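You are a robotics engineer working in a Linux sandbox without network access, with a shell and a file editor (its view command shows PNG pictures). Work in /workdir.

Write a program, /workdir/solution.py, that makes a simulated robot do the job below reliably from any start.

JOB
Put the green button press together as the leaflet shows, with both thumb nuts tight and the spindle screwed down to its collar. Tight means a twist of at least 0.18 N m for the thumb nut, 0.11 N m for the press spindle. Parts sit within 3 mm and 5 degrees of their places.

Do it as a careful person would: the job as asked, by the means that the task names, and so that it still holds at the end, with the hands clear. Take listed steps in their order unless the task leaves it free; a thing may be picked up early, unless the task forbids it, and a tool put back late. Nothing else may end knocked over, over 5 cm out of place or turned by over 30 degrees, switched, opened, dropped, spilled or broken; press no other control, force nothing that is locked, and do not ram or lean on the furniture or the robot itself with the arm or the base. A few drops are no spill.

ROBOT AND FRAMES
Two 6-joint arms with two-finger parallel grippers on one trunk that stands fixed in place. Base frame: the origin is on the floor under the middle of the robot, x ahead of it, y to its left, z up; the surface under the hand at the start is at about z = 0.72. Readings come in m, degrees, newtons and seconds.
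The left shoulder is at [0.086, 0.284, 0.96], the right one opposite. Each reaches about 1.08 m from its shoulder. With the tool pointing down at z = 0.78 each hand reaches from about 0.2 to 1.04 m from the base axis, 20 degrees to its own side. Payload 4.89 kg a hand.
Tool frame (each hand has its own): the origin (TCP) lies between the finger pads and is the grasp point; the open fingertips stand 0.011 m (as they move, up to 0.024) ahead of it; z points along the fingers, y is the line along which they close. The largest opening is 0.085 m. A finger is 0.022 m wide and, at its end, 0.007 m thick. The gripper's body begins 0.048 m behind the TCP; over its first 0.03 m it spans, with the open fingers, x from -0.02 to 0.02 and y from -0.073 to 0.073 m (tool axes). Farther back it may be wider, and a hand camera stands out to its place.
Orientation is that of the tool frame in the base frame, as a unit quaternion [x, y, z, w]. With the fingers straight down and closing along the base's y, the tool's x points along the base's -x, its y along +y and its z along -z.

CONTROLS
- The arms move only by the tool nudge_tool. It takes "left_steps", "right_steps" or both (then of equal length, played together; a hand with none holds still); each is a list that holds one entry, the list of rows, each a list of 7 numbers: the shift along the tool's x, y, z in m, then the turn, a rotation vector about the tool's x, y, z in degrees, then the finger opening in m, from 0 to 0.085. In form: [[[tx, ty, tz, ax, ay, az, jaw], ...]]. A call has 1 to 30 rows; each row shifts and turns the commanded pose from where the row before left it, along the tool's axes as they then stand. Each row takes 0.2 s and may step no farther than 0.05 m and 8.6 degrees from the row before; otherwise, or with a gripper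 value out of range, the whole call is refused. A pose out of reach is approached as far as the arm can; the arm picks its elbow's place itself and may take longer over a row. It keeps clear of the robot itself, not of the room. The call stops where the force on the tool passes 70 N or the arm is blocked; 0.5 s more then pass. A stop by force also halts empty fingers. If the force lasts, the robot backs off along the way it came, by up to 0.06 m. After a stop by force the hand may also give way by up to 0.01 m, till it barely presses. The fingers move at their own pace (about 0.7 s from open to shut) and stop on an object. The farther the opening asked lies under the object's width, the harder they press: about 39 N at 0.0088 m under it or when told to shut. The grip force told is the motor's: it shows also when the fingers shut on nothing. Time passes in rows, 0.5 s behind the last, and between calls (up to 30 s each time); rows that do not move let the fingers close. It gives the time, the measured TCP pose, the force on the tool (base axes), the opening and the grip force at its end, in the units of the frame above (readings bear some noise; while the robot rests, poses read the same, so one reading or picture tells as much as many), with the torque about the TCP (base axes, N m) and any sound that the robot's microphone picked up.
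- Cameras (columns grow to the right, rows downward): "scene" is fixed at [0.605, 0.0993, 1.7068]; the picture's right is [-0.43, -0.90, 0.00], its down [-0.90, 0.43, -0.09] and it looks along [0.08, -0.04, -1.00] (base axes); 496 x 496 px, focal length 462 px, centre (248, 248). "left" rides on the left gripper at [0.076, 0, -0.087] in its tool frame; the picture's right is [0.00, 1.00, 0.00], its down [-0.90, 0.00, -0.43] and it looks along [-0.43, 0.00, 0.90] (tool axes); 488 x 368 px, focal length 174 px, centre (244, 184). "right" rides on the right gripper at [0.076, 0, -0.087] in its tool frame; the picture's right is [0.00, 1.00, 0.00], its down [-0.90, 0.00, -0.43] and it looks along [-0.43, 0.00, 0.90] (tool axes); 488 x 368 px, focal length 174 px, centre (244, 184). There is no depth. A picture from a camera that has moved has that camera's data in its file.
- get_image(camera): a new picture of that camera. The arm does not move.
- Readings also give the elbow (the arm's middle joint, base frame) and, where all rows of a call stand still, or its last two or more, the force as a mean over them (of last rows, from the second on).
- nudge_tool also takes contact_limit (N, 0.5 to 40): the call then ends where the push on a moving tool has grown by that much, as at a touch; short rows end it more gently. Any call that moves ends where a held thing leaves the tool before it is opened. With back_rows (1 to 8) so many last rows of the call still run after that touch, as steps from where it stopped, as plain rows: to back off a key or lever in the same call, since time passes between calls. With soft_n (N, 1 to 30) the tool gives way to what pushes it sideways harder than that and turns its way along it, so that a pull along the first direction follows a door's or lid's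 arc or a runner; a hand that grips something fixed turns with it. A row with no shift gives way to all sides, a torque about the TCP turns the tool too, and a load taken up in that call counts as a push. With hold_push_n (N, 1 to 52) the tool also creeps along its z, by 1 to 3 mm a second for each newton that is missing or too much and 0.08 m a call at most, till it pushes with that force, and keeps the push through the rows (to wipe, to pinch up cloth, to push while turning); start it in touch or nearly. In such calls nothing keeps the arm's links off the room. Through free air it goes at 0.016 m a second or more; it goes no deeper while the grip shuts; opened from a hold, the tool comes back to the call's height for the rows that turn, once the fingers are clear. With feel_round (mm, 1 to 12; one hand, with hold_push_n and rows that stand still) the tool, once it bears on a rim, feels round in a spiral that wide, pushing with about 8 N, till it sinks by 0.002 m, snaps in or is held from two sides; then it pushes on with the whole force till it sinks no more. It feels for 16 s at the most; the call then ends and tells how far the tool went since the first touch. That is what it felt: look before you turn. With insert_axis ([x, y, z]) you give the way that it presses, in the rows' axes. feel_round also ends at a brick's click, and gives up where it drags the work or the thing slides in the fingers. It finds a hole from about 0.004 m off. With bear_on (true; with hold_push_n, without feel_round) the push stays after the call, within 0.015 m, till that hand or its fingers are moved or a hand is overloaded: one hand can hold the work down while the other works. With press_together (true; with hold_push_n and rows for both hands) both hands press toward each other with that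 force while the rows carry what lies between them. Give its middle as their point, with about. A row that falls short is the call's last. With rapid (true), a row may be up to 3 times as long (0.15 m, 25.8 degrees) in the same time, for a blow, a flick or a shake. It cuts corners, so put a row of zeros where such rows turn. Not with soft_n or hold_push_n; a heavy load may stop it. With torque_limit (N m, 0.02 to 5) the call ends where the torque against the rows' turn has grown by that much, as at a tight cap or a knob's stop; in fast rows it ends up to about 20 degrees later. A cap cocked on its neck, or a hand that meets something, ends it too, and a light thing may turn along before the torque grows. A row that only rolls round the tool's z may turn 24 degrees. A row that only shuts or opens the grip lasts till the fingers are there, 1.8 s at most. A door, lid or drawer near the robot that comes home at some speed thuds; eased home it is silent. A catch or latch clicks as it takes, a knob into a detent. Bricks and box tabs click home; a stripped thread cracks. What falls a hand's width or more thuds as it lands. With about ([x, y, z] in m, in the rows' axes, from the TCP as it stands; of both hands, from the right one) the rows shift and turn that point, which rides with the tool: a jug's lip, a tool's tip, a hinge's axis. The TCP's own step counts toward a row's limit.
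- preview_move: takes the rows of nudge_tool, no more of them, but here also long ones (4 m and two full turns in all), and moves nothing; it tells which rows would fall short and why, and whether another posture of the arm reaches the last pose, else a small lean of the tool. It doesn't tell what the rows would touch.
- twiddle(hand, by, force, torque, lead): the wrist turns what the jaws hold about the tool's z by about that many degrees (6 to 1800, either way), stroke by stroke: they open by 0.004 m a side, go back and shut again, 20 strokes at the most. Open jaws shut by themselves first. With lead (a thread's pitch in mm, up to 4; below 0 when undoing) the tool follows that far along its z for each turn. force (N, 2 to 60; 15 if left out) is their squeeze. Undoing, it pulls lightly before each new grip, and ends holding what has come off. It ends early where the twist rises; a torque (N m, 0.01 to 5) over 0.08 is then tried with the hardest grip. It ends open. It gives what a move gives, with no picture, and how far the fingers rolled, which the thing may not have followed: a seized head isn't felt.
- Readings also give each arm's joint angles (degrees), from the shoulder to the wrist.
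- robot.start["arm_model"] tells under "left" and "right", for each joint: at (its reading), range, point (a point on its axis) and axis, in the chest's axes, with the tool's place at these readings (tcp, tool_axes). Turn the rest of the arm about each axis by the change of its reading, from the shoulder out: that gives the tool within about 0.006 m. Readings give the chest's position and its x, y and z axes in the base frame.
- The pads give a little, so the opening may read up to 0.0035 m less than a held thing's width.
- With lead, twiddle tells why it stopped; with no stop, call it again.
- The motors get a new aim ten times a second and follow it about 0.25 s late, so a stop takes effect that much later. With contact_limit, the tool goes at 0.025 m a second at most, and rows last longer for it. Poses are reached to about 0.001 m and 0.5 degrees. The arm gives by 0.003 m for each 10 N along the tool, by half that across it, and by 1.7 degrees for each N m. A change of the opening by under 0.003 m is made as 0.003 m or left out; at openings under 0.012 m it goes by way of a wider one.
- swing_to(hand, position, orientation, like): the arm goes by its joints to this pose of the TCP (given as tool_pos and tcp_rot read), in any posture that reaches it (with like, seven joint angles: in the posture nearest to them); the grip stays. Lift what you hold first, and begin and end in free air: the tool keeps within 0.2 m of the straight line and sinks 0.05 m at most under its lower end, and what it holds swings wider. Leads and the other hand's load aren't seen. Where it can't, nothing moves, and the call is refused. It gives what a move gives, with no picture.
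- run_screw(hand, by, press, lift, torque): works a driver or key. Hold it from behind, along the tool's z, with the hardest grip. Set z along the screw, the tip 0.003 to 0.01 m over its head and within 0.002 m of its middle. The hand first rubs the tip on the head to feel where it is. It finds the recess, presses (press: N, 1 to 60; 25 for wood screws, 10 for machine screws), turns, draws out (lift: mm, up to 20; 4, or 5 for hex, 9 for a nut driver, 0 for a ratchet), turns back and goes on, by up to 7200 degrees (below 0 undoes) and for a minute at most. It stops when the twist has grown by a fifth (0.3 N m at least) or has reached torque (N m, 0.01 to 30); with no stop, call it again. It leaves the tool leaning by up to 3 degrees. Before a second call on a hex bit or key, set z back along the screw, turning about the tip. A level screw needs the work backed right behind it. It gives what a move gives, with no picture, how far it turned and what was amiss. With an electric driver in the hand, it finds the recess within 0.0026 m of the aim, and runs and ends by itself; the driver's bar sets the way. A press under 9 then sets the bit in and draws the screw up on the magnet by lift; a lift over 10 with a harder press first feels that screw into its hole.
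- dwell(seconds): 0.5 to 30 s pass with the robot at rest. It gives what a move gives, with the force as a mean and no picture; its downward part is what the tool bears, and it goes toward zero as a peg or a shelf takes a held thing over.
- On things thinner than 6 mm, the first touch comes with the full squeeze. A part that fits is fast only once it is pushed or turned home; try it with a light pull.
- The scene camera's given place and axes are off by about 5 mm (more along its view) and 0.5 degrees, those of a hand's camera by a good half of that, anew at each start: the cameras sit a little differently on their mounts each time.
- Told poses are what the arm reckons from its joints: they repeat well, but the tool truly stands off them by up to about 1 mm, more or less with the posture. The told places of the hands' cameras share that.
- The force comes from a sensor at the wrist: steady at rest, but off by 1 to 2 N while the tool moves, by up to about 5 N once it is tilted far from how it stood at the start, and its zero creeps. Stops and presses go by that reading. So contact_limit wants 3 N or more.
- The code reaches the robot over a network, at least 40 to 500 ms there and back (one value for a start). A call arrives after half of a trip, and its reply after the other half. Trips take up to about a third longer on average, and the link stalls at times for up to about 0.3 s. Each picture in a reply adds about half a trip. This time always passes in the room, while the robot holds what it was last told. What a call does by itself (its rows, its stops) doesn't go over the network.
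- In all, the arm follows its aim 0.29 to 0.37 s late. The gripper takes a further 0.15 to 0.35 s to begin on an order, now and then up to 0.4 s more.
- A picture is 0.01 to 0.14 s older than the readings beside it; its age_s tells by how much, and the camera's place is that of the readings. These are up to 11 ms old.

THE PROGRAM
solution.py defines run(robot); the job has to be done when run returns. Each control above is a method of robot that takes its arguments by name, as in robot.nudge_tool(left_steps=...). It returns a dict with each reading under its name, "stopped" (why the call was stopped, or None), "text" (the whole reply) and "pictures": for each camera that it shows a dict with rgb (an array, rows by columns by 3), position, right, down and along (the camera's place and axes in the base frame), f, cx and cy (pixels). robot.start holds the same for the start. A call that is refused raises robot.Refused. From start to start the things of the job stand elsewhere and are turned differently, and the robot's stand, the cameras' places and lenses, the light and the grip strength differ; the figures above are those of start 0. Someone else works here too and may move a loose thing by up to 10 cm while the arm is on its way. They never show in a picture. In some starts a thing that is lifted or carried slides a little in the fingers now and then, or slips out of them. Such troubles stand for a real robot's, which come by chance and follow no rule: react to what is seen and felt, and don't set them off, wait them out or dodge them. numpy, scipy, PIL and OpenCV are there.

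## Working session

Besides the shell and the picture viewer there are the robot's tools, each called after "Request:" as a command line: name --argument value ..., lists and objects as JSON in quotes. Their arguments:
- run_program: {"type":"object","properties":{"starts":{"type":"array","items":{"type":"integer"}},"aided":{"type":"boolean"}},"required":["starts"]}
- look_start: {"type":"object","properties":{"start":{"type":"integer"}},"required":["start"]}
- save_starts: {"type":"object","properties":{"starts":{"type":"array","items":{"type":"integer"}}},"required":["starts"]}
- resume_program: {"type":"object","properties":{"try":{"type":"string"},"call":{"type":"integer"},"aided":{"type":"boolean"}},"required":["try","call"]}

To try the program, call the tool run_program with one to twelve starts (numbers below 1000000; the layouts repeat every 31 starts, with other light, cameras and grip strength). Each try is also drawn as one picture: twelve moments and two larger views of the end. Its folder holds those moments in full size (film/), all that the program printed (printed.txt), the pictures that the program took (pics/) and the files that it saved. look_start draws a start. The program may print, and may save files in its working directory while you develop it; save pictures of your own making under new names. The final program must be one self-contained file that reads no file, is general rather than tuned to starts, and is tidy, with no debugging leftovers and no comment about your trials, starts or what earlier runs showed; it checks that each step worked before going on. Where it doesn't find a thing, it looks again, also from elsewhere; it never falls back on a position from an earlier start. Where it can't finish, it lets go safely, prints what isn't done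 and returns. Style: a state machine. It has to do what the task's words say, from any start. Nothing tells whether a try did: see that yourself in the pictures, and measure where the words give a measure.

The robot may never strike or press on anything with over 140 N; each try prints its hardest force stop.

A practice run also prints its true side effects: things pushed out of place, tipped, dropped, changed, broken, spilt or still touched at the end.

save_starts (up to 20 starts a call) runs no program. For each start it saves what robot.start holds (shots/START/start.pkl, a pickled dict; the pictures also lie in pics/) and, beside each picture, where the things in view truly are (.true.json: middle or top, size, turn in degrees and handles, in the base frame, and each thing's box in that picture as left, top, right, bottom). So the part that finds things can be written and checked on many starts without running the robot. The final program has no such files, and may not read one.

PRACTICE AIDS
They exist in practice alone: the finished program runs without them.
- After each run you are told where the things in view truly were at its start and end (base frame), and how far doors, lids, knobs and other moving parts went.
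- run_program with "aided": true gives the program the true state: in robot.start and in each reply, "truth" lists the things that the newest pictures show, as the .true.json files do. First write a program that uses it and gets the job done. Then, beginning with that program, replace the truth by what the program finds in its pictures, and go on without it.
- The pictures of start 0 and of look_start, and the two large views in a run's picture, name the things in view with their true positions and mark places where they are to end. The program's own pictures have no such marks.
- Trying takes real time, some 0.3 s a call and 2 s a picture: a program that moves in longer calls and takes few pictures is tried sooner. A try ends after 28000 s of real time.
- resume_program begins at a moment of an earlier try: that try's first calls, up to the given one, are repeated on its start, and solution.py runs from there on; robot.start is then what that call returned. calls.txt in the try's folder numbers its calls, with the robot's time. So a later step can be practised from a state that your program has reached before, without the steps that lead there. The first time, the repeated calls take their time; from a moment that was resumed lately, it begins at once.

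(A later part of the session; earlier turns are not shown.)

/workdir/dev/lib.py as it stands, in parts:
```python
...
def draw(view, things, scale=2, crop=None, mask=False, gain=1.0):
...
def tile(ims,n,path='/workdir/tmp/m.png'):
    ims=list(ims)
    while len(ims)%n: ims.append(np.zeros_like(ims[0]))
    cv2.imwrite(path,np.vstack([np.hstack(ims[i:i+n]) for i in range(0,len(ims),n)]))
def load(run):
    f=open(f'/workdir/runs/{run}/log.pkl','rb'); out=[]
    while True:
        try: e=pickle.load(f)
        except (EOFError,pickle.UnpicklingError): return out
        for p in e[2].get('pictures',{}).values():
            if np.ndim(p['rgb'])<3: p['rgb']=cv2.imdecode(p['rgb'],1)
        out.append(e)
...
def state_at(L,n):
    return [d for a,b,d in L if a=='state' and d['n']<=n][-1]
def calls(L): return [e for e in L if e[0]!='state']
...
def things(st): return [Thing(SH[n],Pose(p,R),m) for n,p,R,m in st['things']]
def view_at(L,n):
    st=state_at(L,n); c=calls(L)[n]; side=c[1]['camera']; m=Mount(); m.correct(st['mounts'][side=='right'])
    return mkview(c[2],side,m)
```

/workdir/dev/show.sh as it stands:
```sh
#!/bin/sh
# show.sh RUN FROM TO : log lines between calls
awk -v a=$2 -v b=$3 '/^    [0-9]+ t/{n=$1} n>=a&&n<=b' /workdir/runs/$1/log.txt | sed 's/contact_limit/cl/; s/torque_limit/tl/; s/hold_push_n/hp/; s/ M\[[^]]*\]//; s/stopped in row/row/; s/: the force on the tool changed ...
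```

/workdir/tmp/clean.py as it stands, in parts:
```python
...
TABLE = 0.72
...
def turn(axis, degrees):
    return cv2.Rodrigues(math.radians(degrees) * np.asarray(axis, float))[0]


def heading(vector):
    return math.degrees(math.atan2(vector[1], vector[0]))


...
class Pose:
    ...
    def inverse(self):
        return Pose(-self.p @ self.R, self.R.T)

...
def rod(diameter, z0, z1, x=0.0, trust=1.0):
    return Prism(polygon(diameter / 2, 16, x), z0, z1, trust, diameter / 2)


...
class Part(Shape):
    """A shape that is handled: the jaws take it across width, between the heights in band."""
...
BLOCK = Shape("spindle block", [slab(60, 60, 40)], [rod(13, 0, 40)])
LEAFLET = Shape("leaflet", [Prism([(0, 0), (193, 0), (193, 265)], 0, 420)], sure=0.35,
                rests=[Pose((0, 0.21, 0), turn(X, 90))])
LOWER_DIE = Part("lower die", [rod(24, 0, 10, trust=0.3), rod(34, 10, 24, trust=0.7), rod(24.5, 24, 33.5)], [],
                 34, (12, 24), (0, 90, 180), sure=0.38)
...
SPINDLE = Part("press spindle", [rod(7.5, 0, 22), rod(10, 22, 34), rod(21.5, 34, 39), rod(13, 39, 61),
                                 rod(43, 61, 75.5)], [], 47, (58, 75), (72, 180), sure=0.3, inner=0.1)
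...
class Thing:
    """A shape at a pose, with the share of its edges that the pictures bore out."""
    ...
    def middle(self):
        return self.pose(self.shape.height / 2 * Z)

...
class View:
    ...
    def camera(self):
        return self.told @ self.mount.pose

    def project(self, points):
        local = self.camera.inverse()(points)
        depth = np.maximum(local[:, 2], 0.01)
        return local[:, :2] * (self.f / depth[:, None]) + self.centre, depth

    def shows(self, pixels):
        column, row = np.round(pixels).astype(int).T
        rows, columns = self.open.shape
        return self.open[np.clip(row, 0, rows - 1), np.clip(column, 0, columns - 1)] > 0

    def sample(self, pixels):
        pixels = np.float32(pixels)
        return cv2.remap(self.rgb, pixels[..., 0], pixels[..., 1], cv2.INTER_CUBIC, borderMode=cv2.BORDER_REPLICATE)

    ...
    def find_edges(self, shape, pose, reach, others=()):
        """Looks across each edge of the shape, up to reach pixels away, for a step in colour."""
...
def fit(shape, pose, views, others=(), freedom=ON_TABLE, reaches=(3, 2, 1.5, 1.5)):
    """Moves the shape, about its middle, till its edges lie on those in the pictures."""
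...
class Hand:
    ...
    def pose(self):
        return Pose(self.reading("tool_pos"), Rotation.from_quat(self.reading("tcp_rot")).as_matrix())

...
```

View /workdir/tmp/m.png

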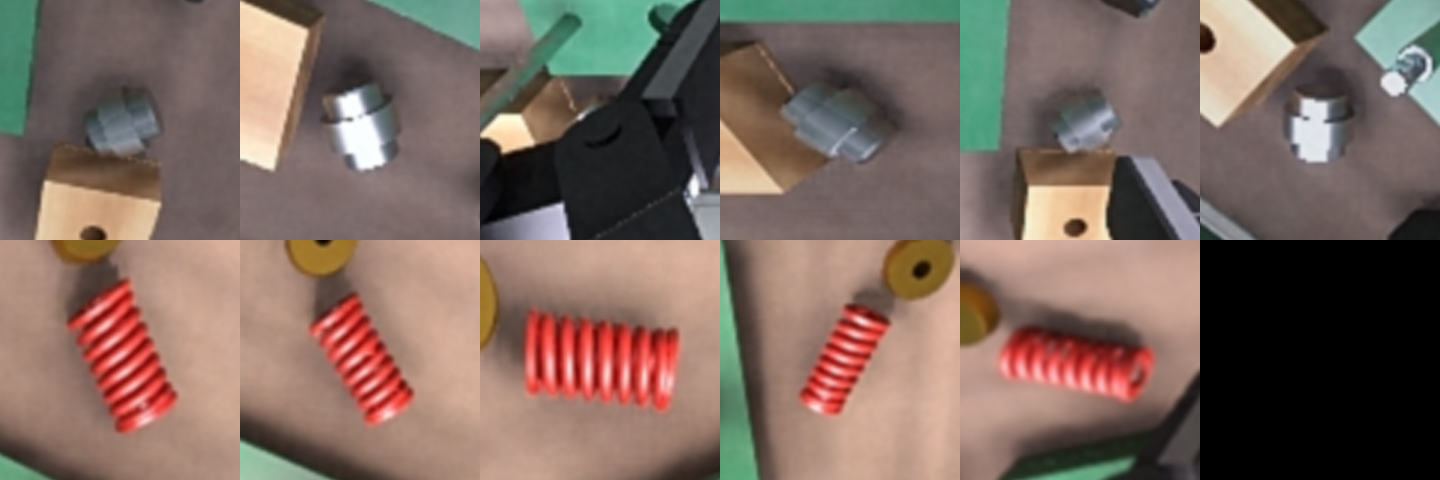

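```bash
cd /workdir; sed -i 's/    if who != .search.:/    if who != "search" and not (who == "check" and t.match < 0.3):/' dev/spy.py; dev/show.sh 018_start19 104 135 190 | grep -v "fit\[check"; cat > tmp/c1.py <<'E'
exec(open('/workdir/dev/lib.py').read())
ims=[]
L=load('018_start20'); C=calls(L)
c=[]
for n in range(len(C)):
    if C[n][0]=='get_image':
        t=[t for t in C[n][2]['truth'] if t['name']=='lower die']
        if t:
            v=view_at(L,n); px,d=v.project(np.array([t[0]['centre']]))
            if v.shows(px)[0]: c.append((round(d[0],3),n,t[0]))
seen=set()
for d,n,t in sorted(c,key=lambda x:x[:2]):
    if d in seen: continue
    seen.add(d)
    v=view_at(L,n); v.rgb=np.float32(C[n][2]['pictures'][C[n][1]['camera']]['rgb'])
    ims.append(draw(v,[],6,crop=(t['centre'],150))); print(n,d,t)
    if len(ims)==10: break
tile(ims,5)
E
python3 tmp/c1.py
```

```text
104 t204 l 1  p(651.5 -12.1 747.8) F(0.4 1.3 1.1) w23.2 
105 t205 l 4  p(651.6 -12.2 807.4) F(-0.1 0.9 -0.8) w23.2 
== carry call 105 step 3
106 t211 l 25  p(725.5 -29.5 933.9) F(1.2 2.6 -1.5) w23.2 
108 t213 l 5  p(720.4 42.2 934.2) F(0.9 2.0 -1.1) w23.2 
fit[see_hold] die spring m0.38 at(19.0 -0.0 26.3) d(-0.7 -0.0 2.6) r(-0.0 1.6 0.0)
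fit[follow_press] press base m0.70 at(734.4 -25.0 787.7) d(-0.5 0.3 0.0) r(0.0 -0.0 -0.1)
== insert call 109 step 3
110 t216 l 8  p(716.8 45.1 946.4) F(1.9 3.3 -1.3) w23.2 
111 t217 l 3  p(717.2 44.5 914.4) F(1.9 3.3 -0.6) w23.2 
112 t219 l 12 {'cl': 4} p(717.6 44.3 887.4) F(3.0 3.1 -1.3) w23.2 row 4 touch
113 t221 l 9 {'cl': 4} p(717.4 44.5 882.9) F(2.0 3.2 -1.2) w23.2 row 2 touch
114 t222 l 9 {'cl': 4} p(717.8 44.4 881.0) F(3.8 2.7 -1.8) w23.2 row 2 touch
115 t223 l 9 {'cl': 4} p(717.8 44.4 877.2) F(5.8 2.2 -0.9) w23.2 row 2 touch
116 t225 l 8 {'cl': 4} p(718.7 43.9 865.1) F(6.7 1.8 -1.7) w23.2 row 3 touch
117 t226 l 7 {'cl': 4} p(718.7 44.0 864.6) F(6.2 2.1 -1.1) w23.2 row 2 touch
118 t229 l 2 {'hp': 8, 'feel_round': 4} p(719.9 43.6 856.5) F(2.9 3.0 -2.2) w23.2 row 2: it sank and bears again, or is held from two sides; the commanded pose is now th
119 t230 l 6 {'cl': 4} p(720.0 43.5 856.7) F(1.8 3.5 -1.2) w23.2 row 2 touch
120 t236 l 2 {'hp': 8, 'feel_round': 4} p(721.0 43.0 823.0) F(-1.0 4.0 0.0) w23.2 row 2: the arm was blocked (forearm on something outside); the commanded pose is now th
121 t238 l 3 {'cl': 4} p(720.9 42.9 823.5) F(2.0 3.1 -0.9) w23.2 row 2 touch
!!  insert Trouble('the die spring does not go in')
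== recover call 121 step 3
122 t239 l 4  p(721.4 43.1 882.7) F(2.1 3.8 -1.3) w23.2 
== set_down call 122 step 3
123 t245 l 24  p(582.4 -11.3 775.7) F(-0.2 0.2 0.0) w23.2 
124 t247 l 4 {'cl': 5} p(582.5 -11.4 749.3) F(-0.1 0.1 -0.3) w23.2 row 4 touch
125 t248 l 1  p(582.6 -11.5 749.6) F(-0.1 0.0 0.4) w37.5 
126 t250 l 4  p(582.0 -11.4 809.4) F(-0.1 0.0 0.7) w37.5 
== choose call 126 step 3
== approach call 126 step 3
127 t256 l 9  p(584.5 -11.3 807.5) F(0.1 0.2 1.0) w85.3 
fit[approach] die spring m0.33 at(556.1 -11.7 731.7) d(-0.7 -0.1 -0.0) r(-0.0 0.0 0.8)
== grasp call 128 step 3
129 t258 l 3  p(583.3 -10.9 807.5) F(0.0 0.1 0.8) w37.5 
130 t261 l 7 {'cl': 8} p(583.5 -11.0 747.5) F(0.0 0.0 0.7) w37.5 
131 t262 l 1  p(583.5 -11.0 747.7) F(-0.2 0.2 1.0) w23.2 
132 t264 l 4  p(583.2 -10.8 807.3) F(0.3 0.1 0.0) w23.2 
== carry call 132 step 3
133 t268 l 18  p(725.6 -28.8 935.3) F(1.0 2.1 -1.1) w23.2 
135 t270 l 5  p(720.7 43.0 935.3) F(1.3 1.9 -0.8) w23.2 
fit[see_hold] die spring m0.45 at(21.4 -0.0 25.3) d(0.3 -0.0 1.7) r(-0.0 0.7 0.0)
fit[follow_press] press base m0.69 at(734.2 -24.9 787.7) d(-0.1 0.1 0.0) r(0.0 -0.0 -0.0)
== insert call 136 step 3
25 0.153 {'name': 'lower die', 'centre': [0.897, -0.038, 0.737], 'size': [0.034, 0.034, 0.034], 'yaw': -94.0, 'tilt': 0, 'foot_top_z': [0.72, 0.754]}
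124 0.2 {'name': 'lower die', 'centre': [0.879, -0.046, 0.737], 'size': [0.034, 0.034, 0.034], 'yaw': -53.0, 'tilt': 90, 'foot_top_z': [0.715, 0.759]}
59 0.201 {'name': 'lower die', 'centre': [0.879, -0.046, 0.737], 'size': [0.034, 0.034, 0.034], 'yaw': -53.0, 'tilt': 90, 'foot_top_z': [0.715, 0.759]}
61 0.202 {'name': 'lower die', 'centre': [0.879, -0.046, 0.737], 'size': [0.034, 0.034, 0.034], 'yaw': -53.0, 'tilt': 90, 'foot_top_z': [0.715, 0.759]}
132 0.222 {'name': 'lower die', 'centre': [0.879, -0.046, 0.737], 'size': [0.034, 0.034, 0.034], 'yaw': -53.0, 'tilt': 90, 'foot_top_z': [0.715, 0.759]}
80 0.223 {'name': 'lower die', 'centre': [0.879, -0.046, 0.737], 'size': [0.034, 0.034, 0.034], 'yaw': -53.0, 'tilt': 90, 'foot_top_z': [0.715, 0.759]}
36 0.236 {'name': 'lower die', 'centre': [0.879, -0.046, 0.737], 'size': [0.034, 0.034, 0.034], 'yaw': -53.0, 'tilt': 90, 'foot_top_z': [0.715, 0.759]}
115 0.237 {'name': 'lower die', 'centre': [0.879, -0.046, 0.737], 'size': [0.034, 0.034, 0.034], 'yaw': -53.0, 'tilt': 90, 'foot_top_z': [0.715, 0.759]}
20 0.245 {'name': 'lower die', 'centre': [0.897, -0.038, 0.737], 'size': [0.034, 0.034, 0.034], 'yaw': -94.0, 'tilt': 0, 'foot_top_z': [0.72, 0.754]}
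92 0.256 {'name': 'lower die', 'centre': [0.879, -0.046, 0.737], 'size': [0.034, 0.034, 0.034], 'yaw': -53.0, 'tilt': 90, 'foot_top_z': [0.715, 0.759]}
```

View /workdir/tmp/m.png

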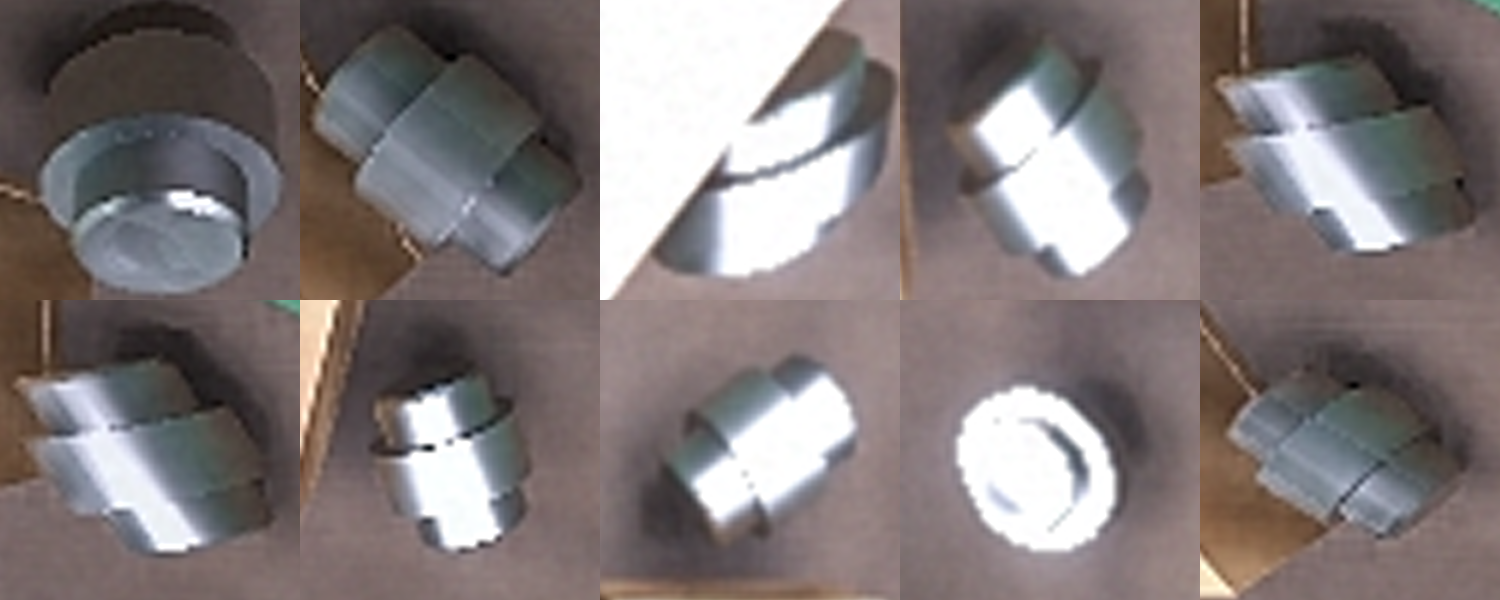

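```bash
cd /workdir
cat > tmp/c4.py <<'E'
exec(open('/workdir/dev/lib.py').read())
from scipy.optimize import minimize
def mk(d0,h0,d1,h1,d2,h2): 
    return Part("lower die",[rod(d0,0,h0),rod(d1,h0,h0+h1),rod(d2,h0+h1,h0+h1+h2)],[],34,(12,24),(0,90,180))
for run,rng in (('018_start20',range(31,140)),('013_start4',range(50,140))):
    L=load(run); C=calls(L); V=[]; seen=set()
    tr={'018_start20':(0.879,-0.046),'013_start4':(0.872,0.019)}[run]
    for n in rng:
        if C[n][0]=='get_image':
            v=view_at(L,n); px,d=v.project(np.array([[*tr,0.737]])); key=tuple(np.round(v.camera.p,2))
            if v.shows(px)[0] and d[0]<0.3 and key not in seen: V.append(v); seen.add(key)
    known=[t for t in things(state_at(L,45)) if t.shape is not LOWER_DIE]
    sh=mk(24.5,10,34,14,24.5,10)
    best=max((fit(sh,Pose((*tr,TABLE),turn(Z,y))@sh.rests[1],V,known) for y in range(0,180,10)),key=lambda t:t.match)
    print(run,len(V),best.match,best.middle,heading(best.pose.R[:,2]))
    # signed offsets of flanks and rims, by section
    for v in V:
        e=v.find_edges(sh,best.pose,2,known)
        if not e: continue
        loc=best.pose.inverse()(e.points)*1000; r=np.hypot(loc[:,0],loc[:,1])
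        rad=np.c_[loc[:,:2]/r[:,None],np.zeros(len(r))]@best.pose.R.T
        k=(e.rate*rad).sum(1)/1000
        out=[]
        for lo,hi in ((1,9),(11,23),(25,33)):
            m=(loc[:,2]>lo)&(loc[:,2]<hi)&(e.strength>0.3)
            s=[m&(k>0),m&(k<0)]
            out.append(sum(np.average(e.offset[q]/k[q],weights=e.strength[q]) for q in s) if all(q.any() for q in s) else np.nan)
        print('  d%.2f'%v.project(best.middle[None])[1][0],np.array(out),'diff %.2f'%(out[2]-out[0]))
    ims=[draw(v,[best],6,crop=(best.middle,120)) for v in V[:12]]
    tile(ims,6,f'/workdir/tmp/m{run[-1]}.png')
a,b=cv2.imread('tmp/m0.png'),cv2.imread('tmp/m4.png'); cv2.imwrite('tmp/m.png',np.vstack([a,b]))
E
python3 tmp/c4.py
```

```text
018_start20 12 0.5010877338062607 [ 0.88 -0.05  0.74] -142.37626523940384
  d0.27 [-0.29 -0.21 -0.94] diff -0.66
  d0.24 [1.51 0.16 0.62] diff -0.88
  d0.26 [-0.62  0.75 -0.89] diff -0.27
  d0.27 [  nan -0.21 -1.39] diff nan
  d0.26 [  nan -0.5  -0.13] diff nan
  d0.24 [ 1.8  -0.05  0.34] diff -1.47
  d0.20 [nan nan nan] diff nan
  d0.20 [ 1.64 -0.08  0.1 ] diff -1.55
  d0.24 [1.51  nan  nan] diff nan
  d0.20 [-0.42 -0.87  0.25] diff 0.67
  d0.22 [ 1.34 -0.4  -0.18] diff -1.52
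  d0.26 [  nan -0.78 -2.66] diff nan
013_start4 10 0.4143016583442501 [0.87 0.02 0.74] -173.18568734899384
  d0.26 [  nan -0.82   nan] diff nan
  d0.28 [  nan -0.05 -2.54] diff nan
  d0.26 [  nan   nan -2.56] diff nan
  d0.29 [  nan -0.79 -2.03] diff nan
  d0.26 [  nan  0.44 -2.73] diff nan
  d0.28 [-0.34  0.39 -2.92] diff -2.58
  d0.30 [-5.31 -0.44   nan] diff nan
  d0.26 [  nan  0.04 -0.16] diff nan
  d0.27 [ 1.77 -0.21  0.9 ] diff -0.87
  d0.30 [  nan -0.21 -2.44] diff nan
```

View /workdir/tmp/m.png

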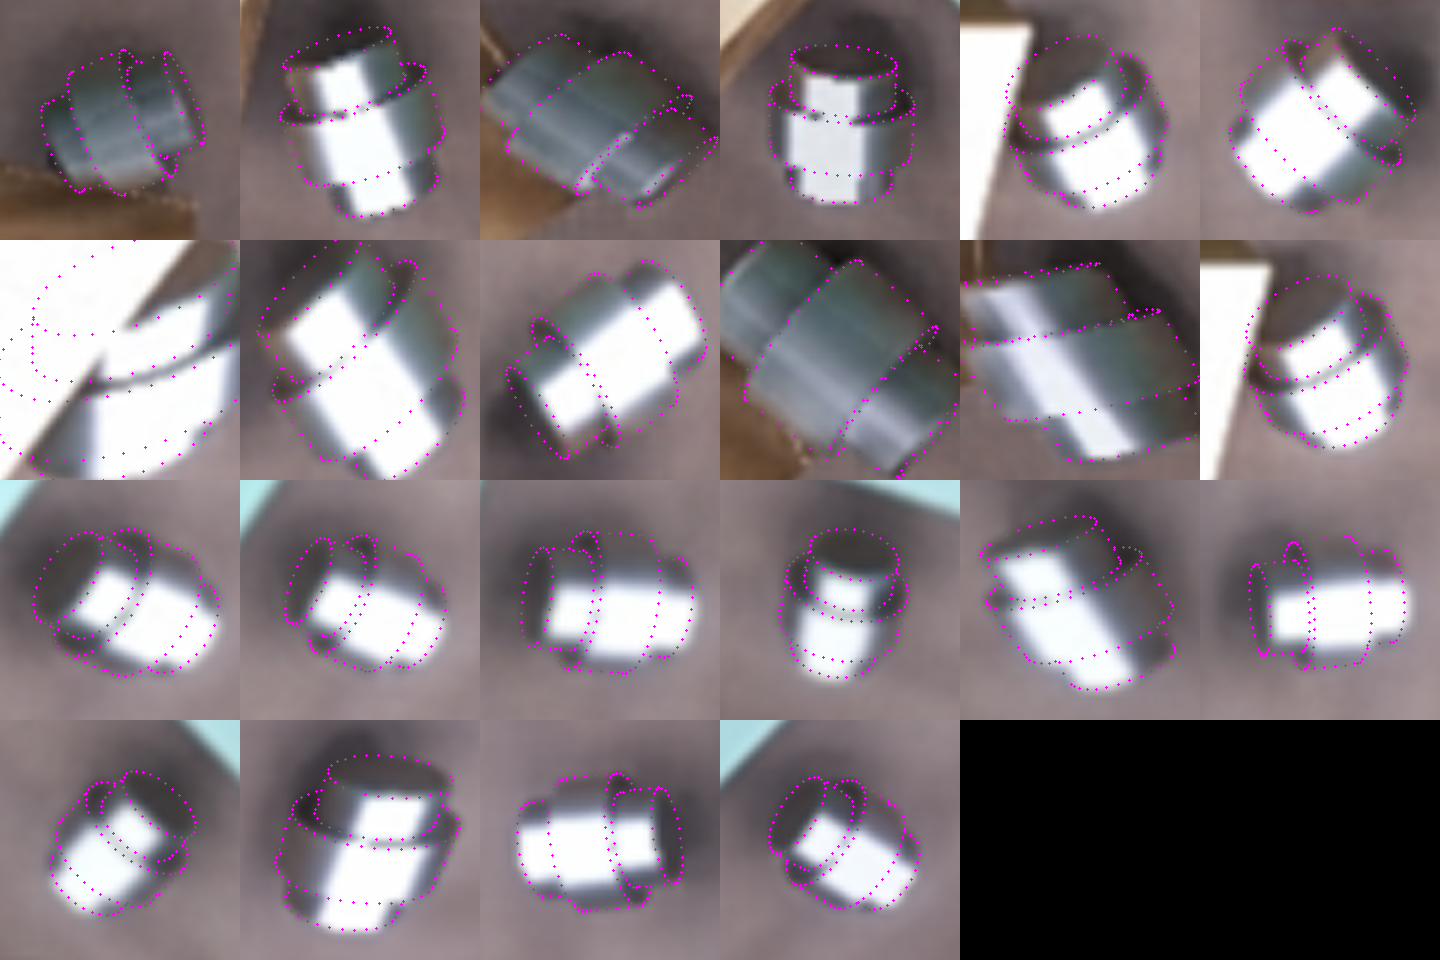

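```bash
cd /workdir; cat > tmp/c5.py <<'E'
exec(open('/workdir/dev/lib.py').read())
def face(v,pose,z=0.034,r=0.02,n=96):
    g=np.linspace(-r,r,n); d=(v.camera.p-pose.p); a=heading(d); 
    P=np.array([(x,y,0) for y in g for x in g])@turn(Z,a).T+pose.p+z*Z
    px=v.project(P)[0].reshape(n,n,2)
    return np.clip(v.sample(px),0,255).astype(np.uint8)[:,:,::-1]
rows=[]
for run in sorted(glob.glob('runs/018*'))+sorted(glob.glob('runs/013*'))[:4]:
    L=load(run[5:]); C=calls(L); ims=[]
    S=[(b,x) for a,b,x in L if a=='state']
    g=next(x for b,x in S if b=='grasp'); t=next(t for t in things(g) if t.shape is LOWER_DIE)
    def raw(n):
        v=view_at(L,n); v.rgb=np.float32(C[n][2]['pictures'][C[n][1]['camera']]['rgb']); return v
    ims.append(face(raw(g['n']),t.pose))
    ns=[n for n in range(g['n']) if C[n][0]=='get_image']
    vs=[raw(n) for n in ns]; vs=[v for v in vs if v.shows(v.project(t.middle[None])[0])[0]]
    vs.sort(key=lambda v:np.linalg.norm(v.camera.p-t.middle))
    ims+=[face(v,t.pose) for v in vs[:3]]
    m=[x for b,x in S if x['mounted']==1]
    if m:
        t=[t for t in things(m[0]) if t.shape is LOWER_DIE][0]
        ims+=[face(raw(n),t.pose) for n in (m[0]['n']-2,m[0]['n'])]
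    while len(ims)<6: ims.append(ims[0]*0)
    rows+=ims
tile(rows,12)
E
python3 tmp/c5.py
```

```text
(no output)
```

View /workdir/tmp/m.png

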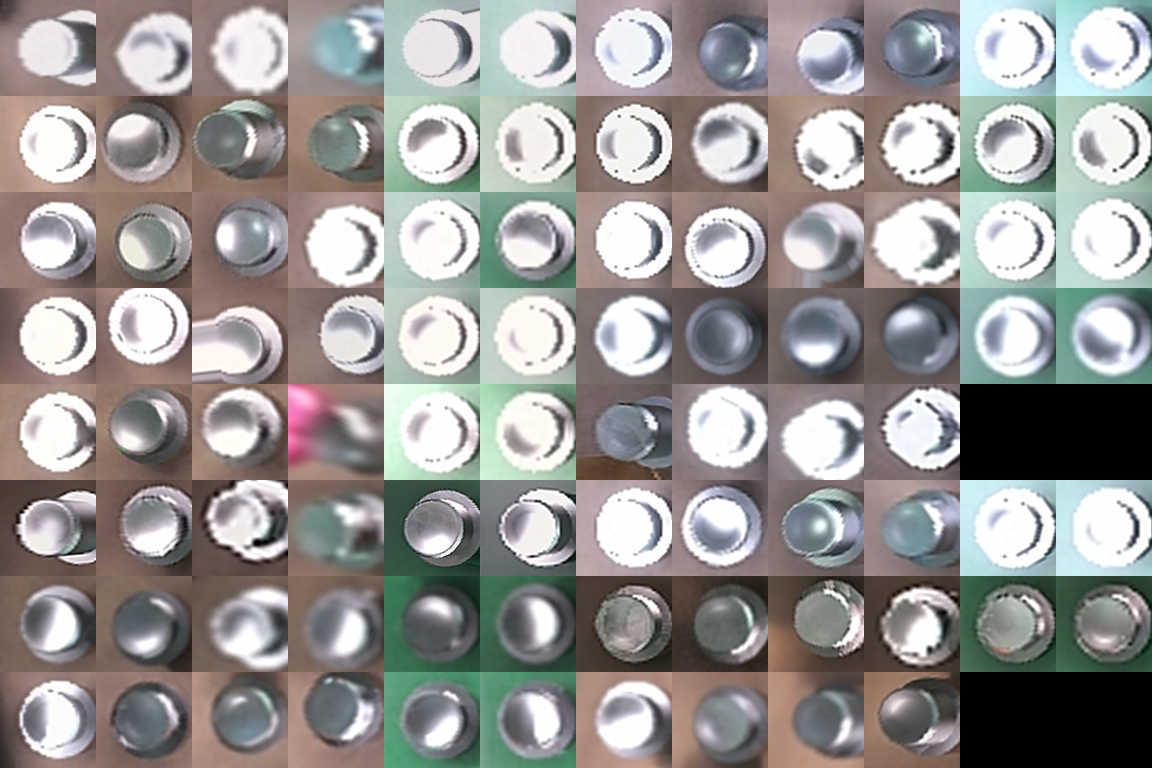

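```bash
cd /workdir; grep -h -B1 "not where it was" runs/018_start1[148]/log.txt runs/013_start1/log.txt | grep fit | cut -c1-90; cat > tmp/c1.py <<'E'
exec(open('/workdir/dev/lib.py').read())
ims=[]
def best_views(L,p,rng,k):
    C=calls(L); vs=[view_at(L,n) for n in rng if C[n][0]=='get_image']
    vs=[v for v in vs if v.shows(v.project(np.array([p]))[0])[0]]
    return sorted(vs,key=lambda v:np.linalg.norm(v.camera.p-p))[:k]
L=load('018_start17'); T=things(state_at(L,340)); 
for t in T:
    if t.shape in (SPINDLE,BLOCK,LEAFLET): print(t.shape.name,t.pose.p,t.middle,t.pose.R[:,2],t.match)
for v in best_views(L,(0.948,-0.167,0.736),range(24),2): ims.append(draw(v,[t for t in T if t.shape in (SPINDLE,BLOCK)],3,crop=((0.93,-0.167,0.736),160)))
L=load('013_start4')
for p,r in (((0.643,0.508,0.737),range(58,76)),((0.496,0.407,0.737),range(80,85)),((0.313,0.265,0.737),range(88,93))):
    vs=best_views(L,p,r,2); print(len(vs))
    for v in vs: ims.append(draw(v,[Thing(LOWER_DIE,Pose((*p[:2],TABLE)))],3,crop=(p,160),mask=True))
tile(ims,4)
E
python3 tmp/c1.py
```

```text
  fit[approach] die ring m0.01 at(710.1 5.9 730.8) d(0.4 0.5 0.0) r(-0.0 -0.0 0.0)
  fit[approach] die ring m0.01 at(949.2 -278.3 730.7) d(-0.4 -0.1 -0.0) r(-0.0 0.0 -0.0)
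  fit[approach] lower die m0.04 at(791.8 -169.7 736.8) d(-3.6 0.9 -0.0) r(-0.0 -0.0 -0.0)
leaflet [0.98 0.22 0.72] [0.98 0.01 0.72] [ 0.01 -1.   -0.  ] 0.7427532720154282
spindle block [ 0.87 -0.16  0.72] [ 0.87 -0.16  0.74] [-0.  0.  1.] 0.8670657261427401
1
1
1
```

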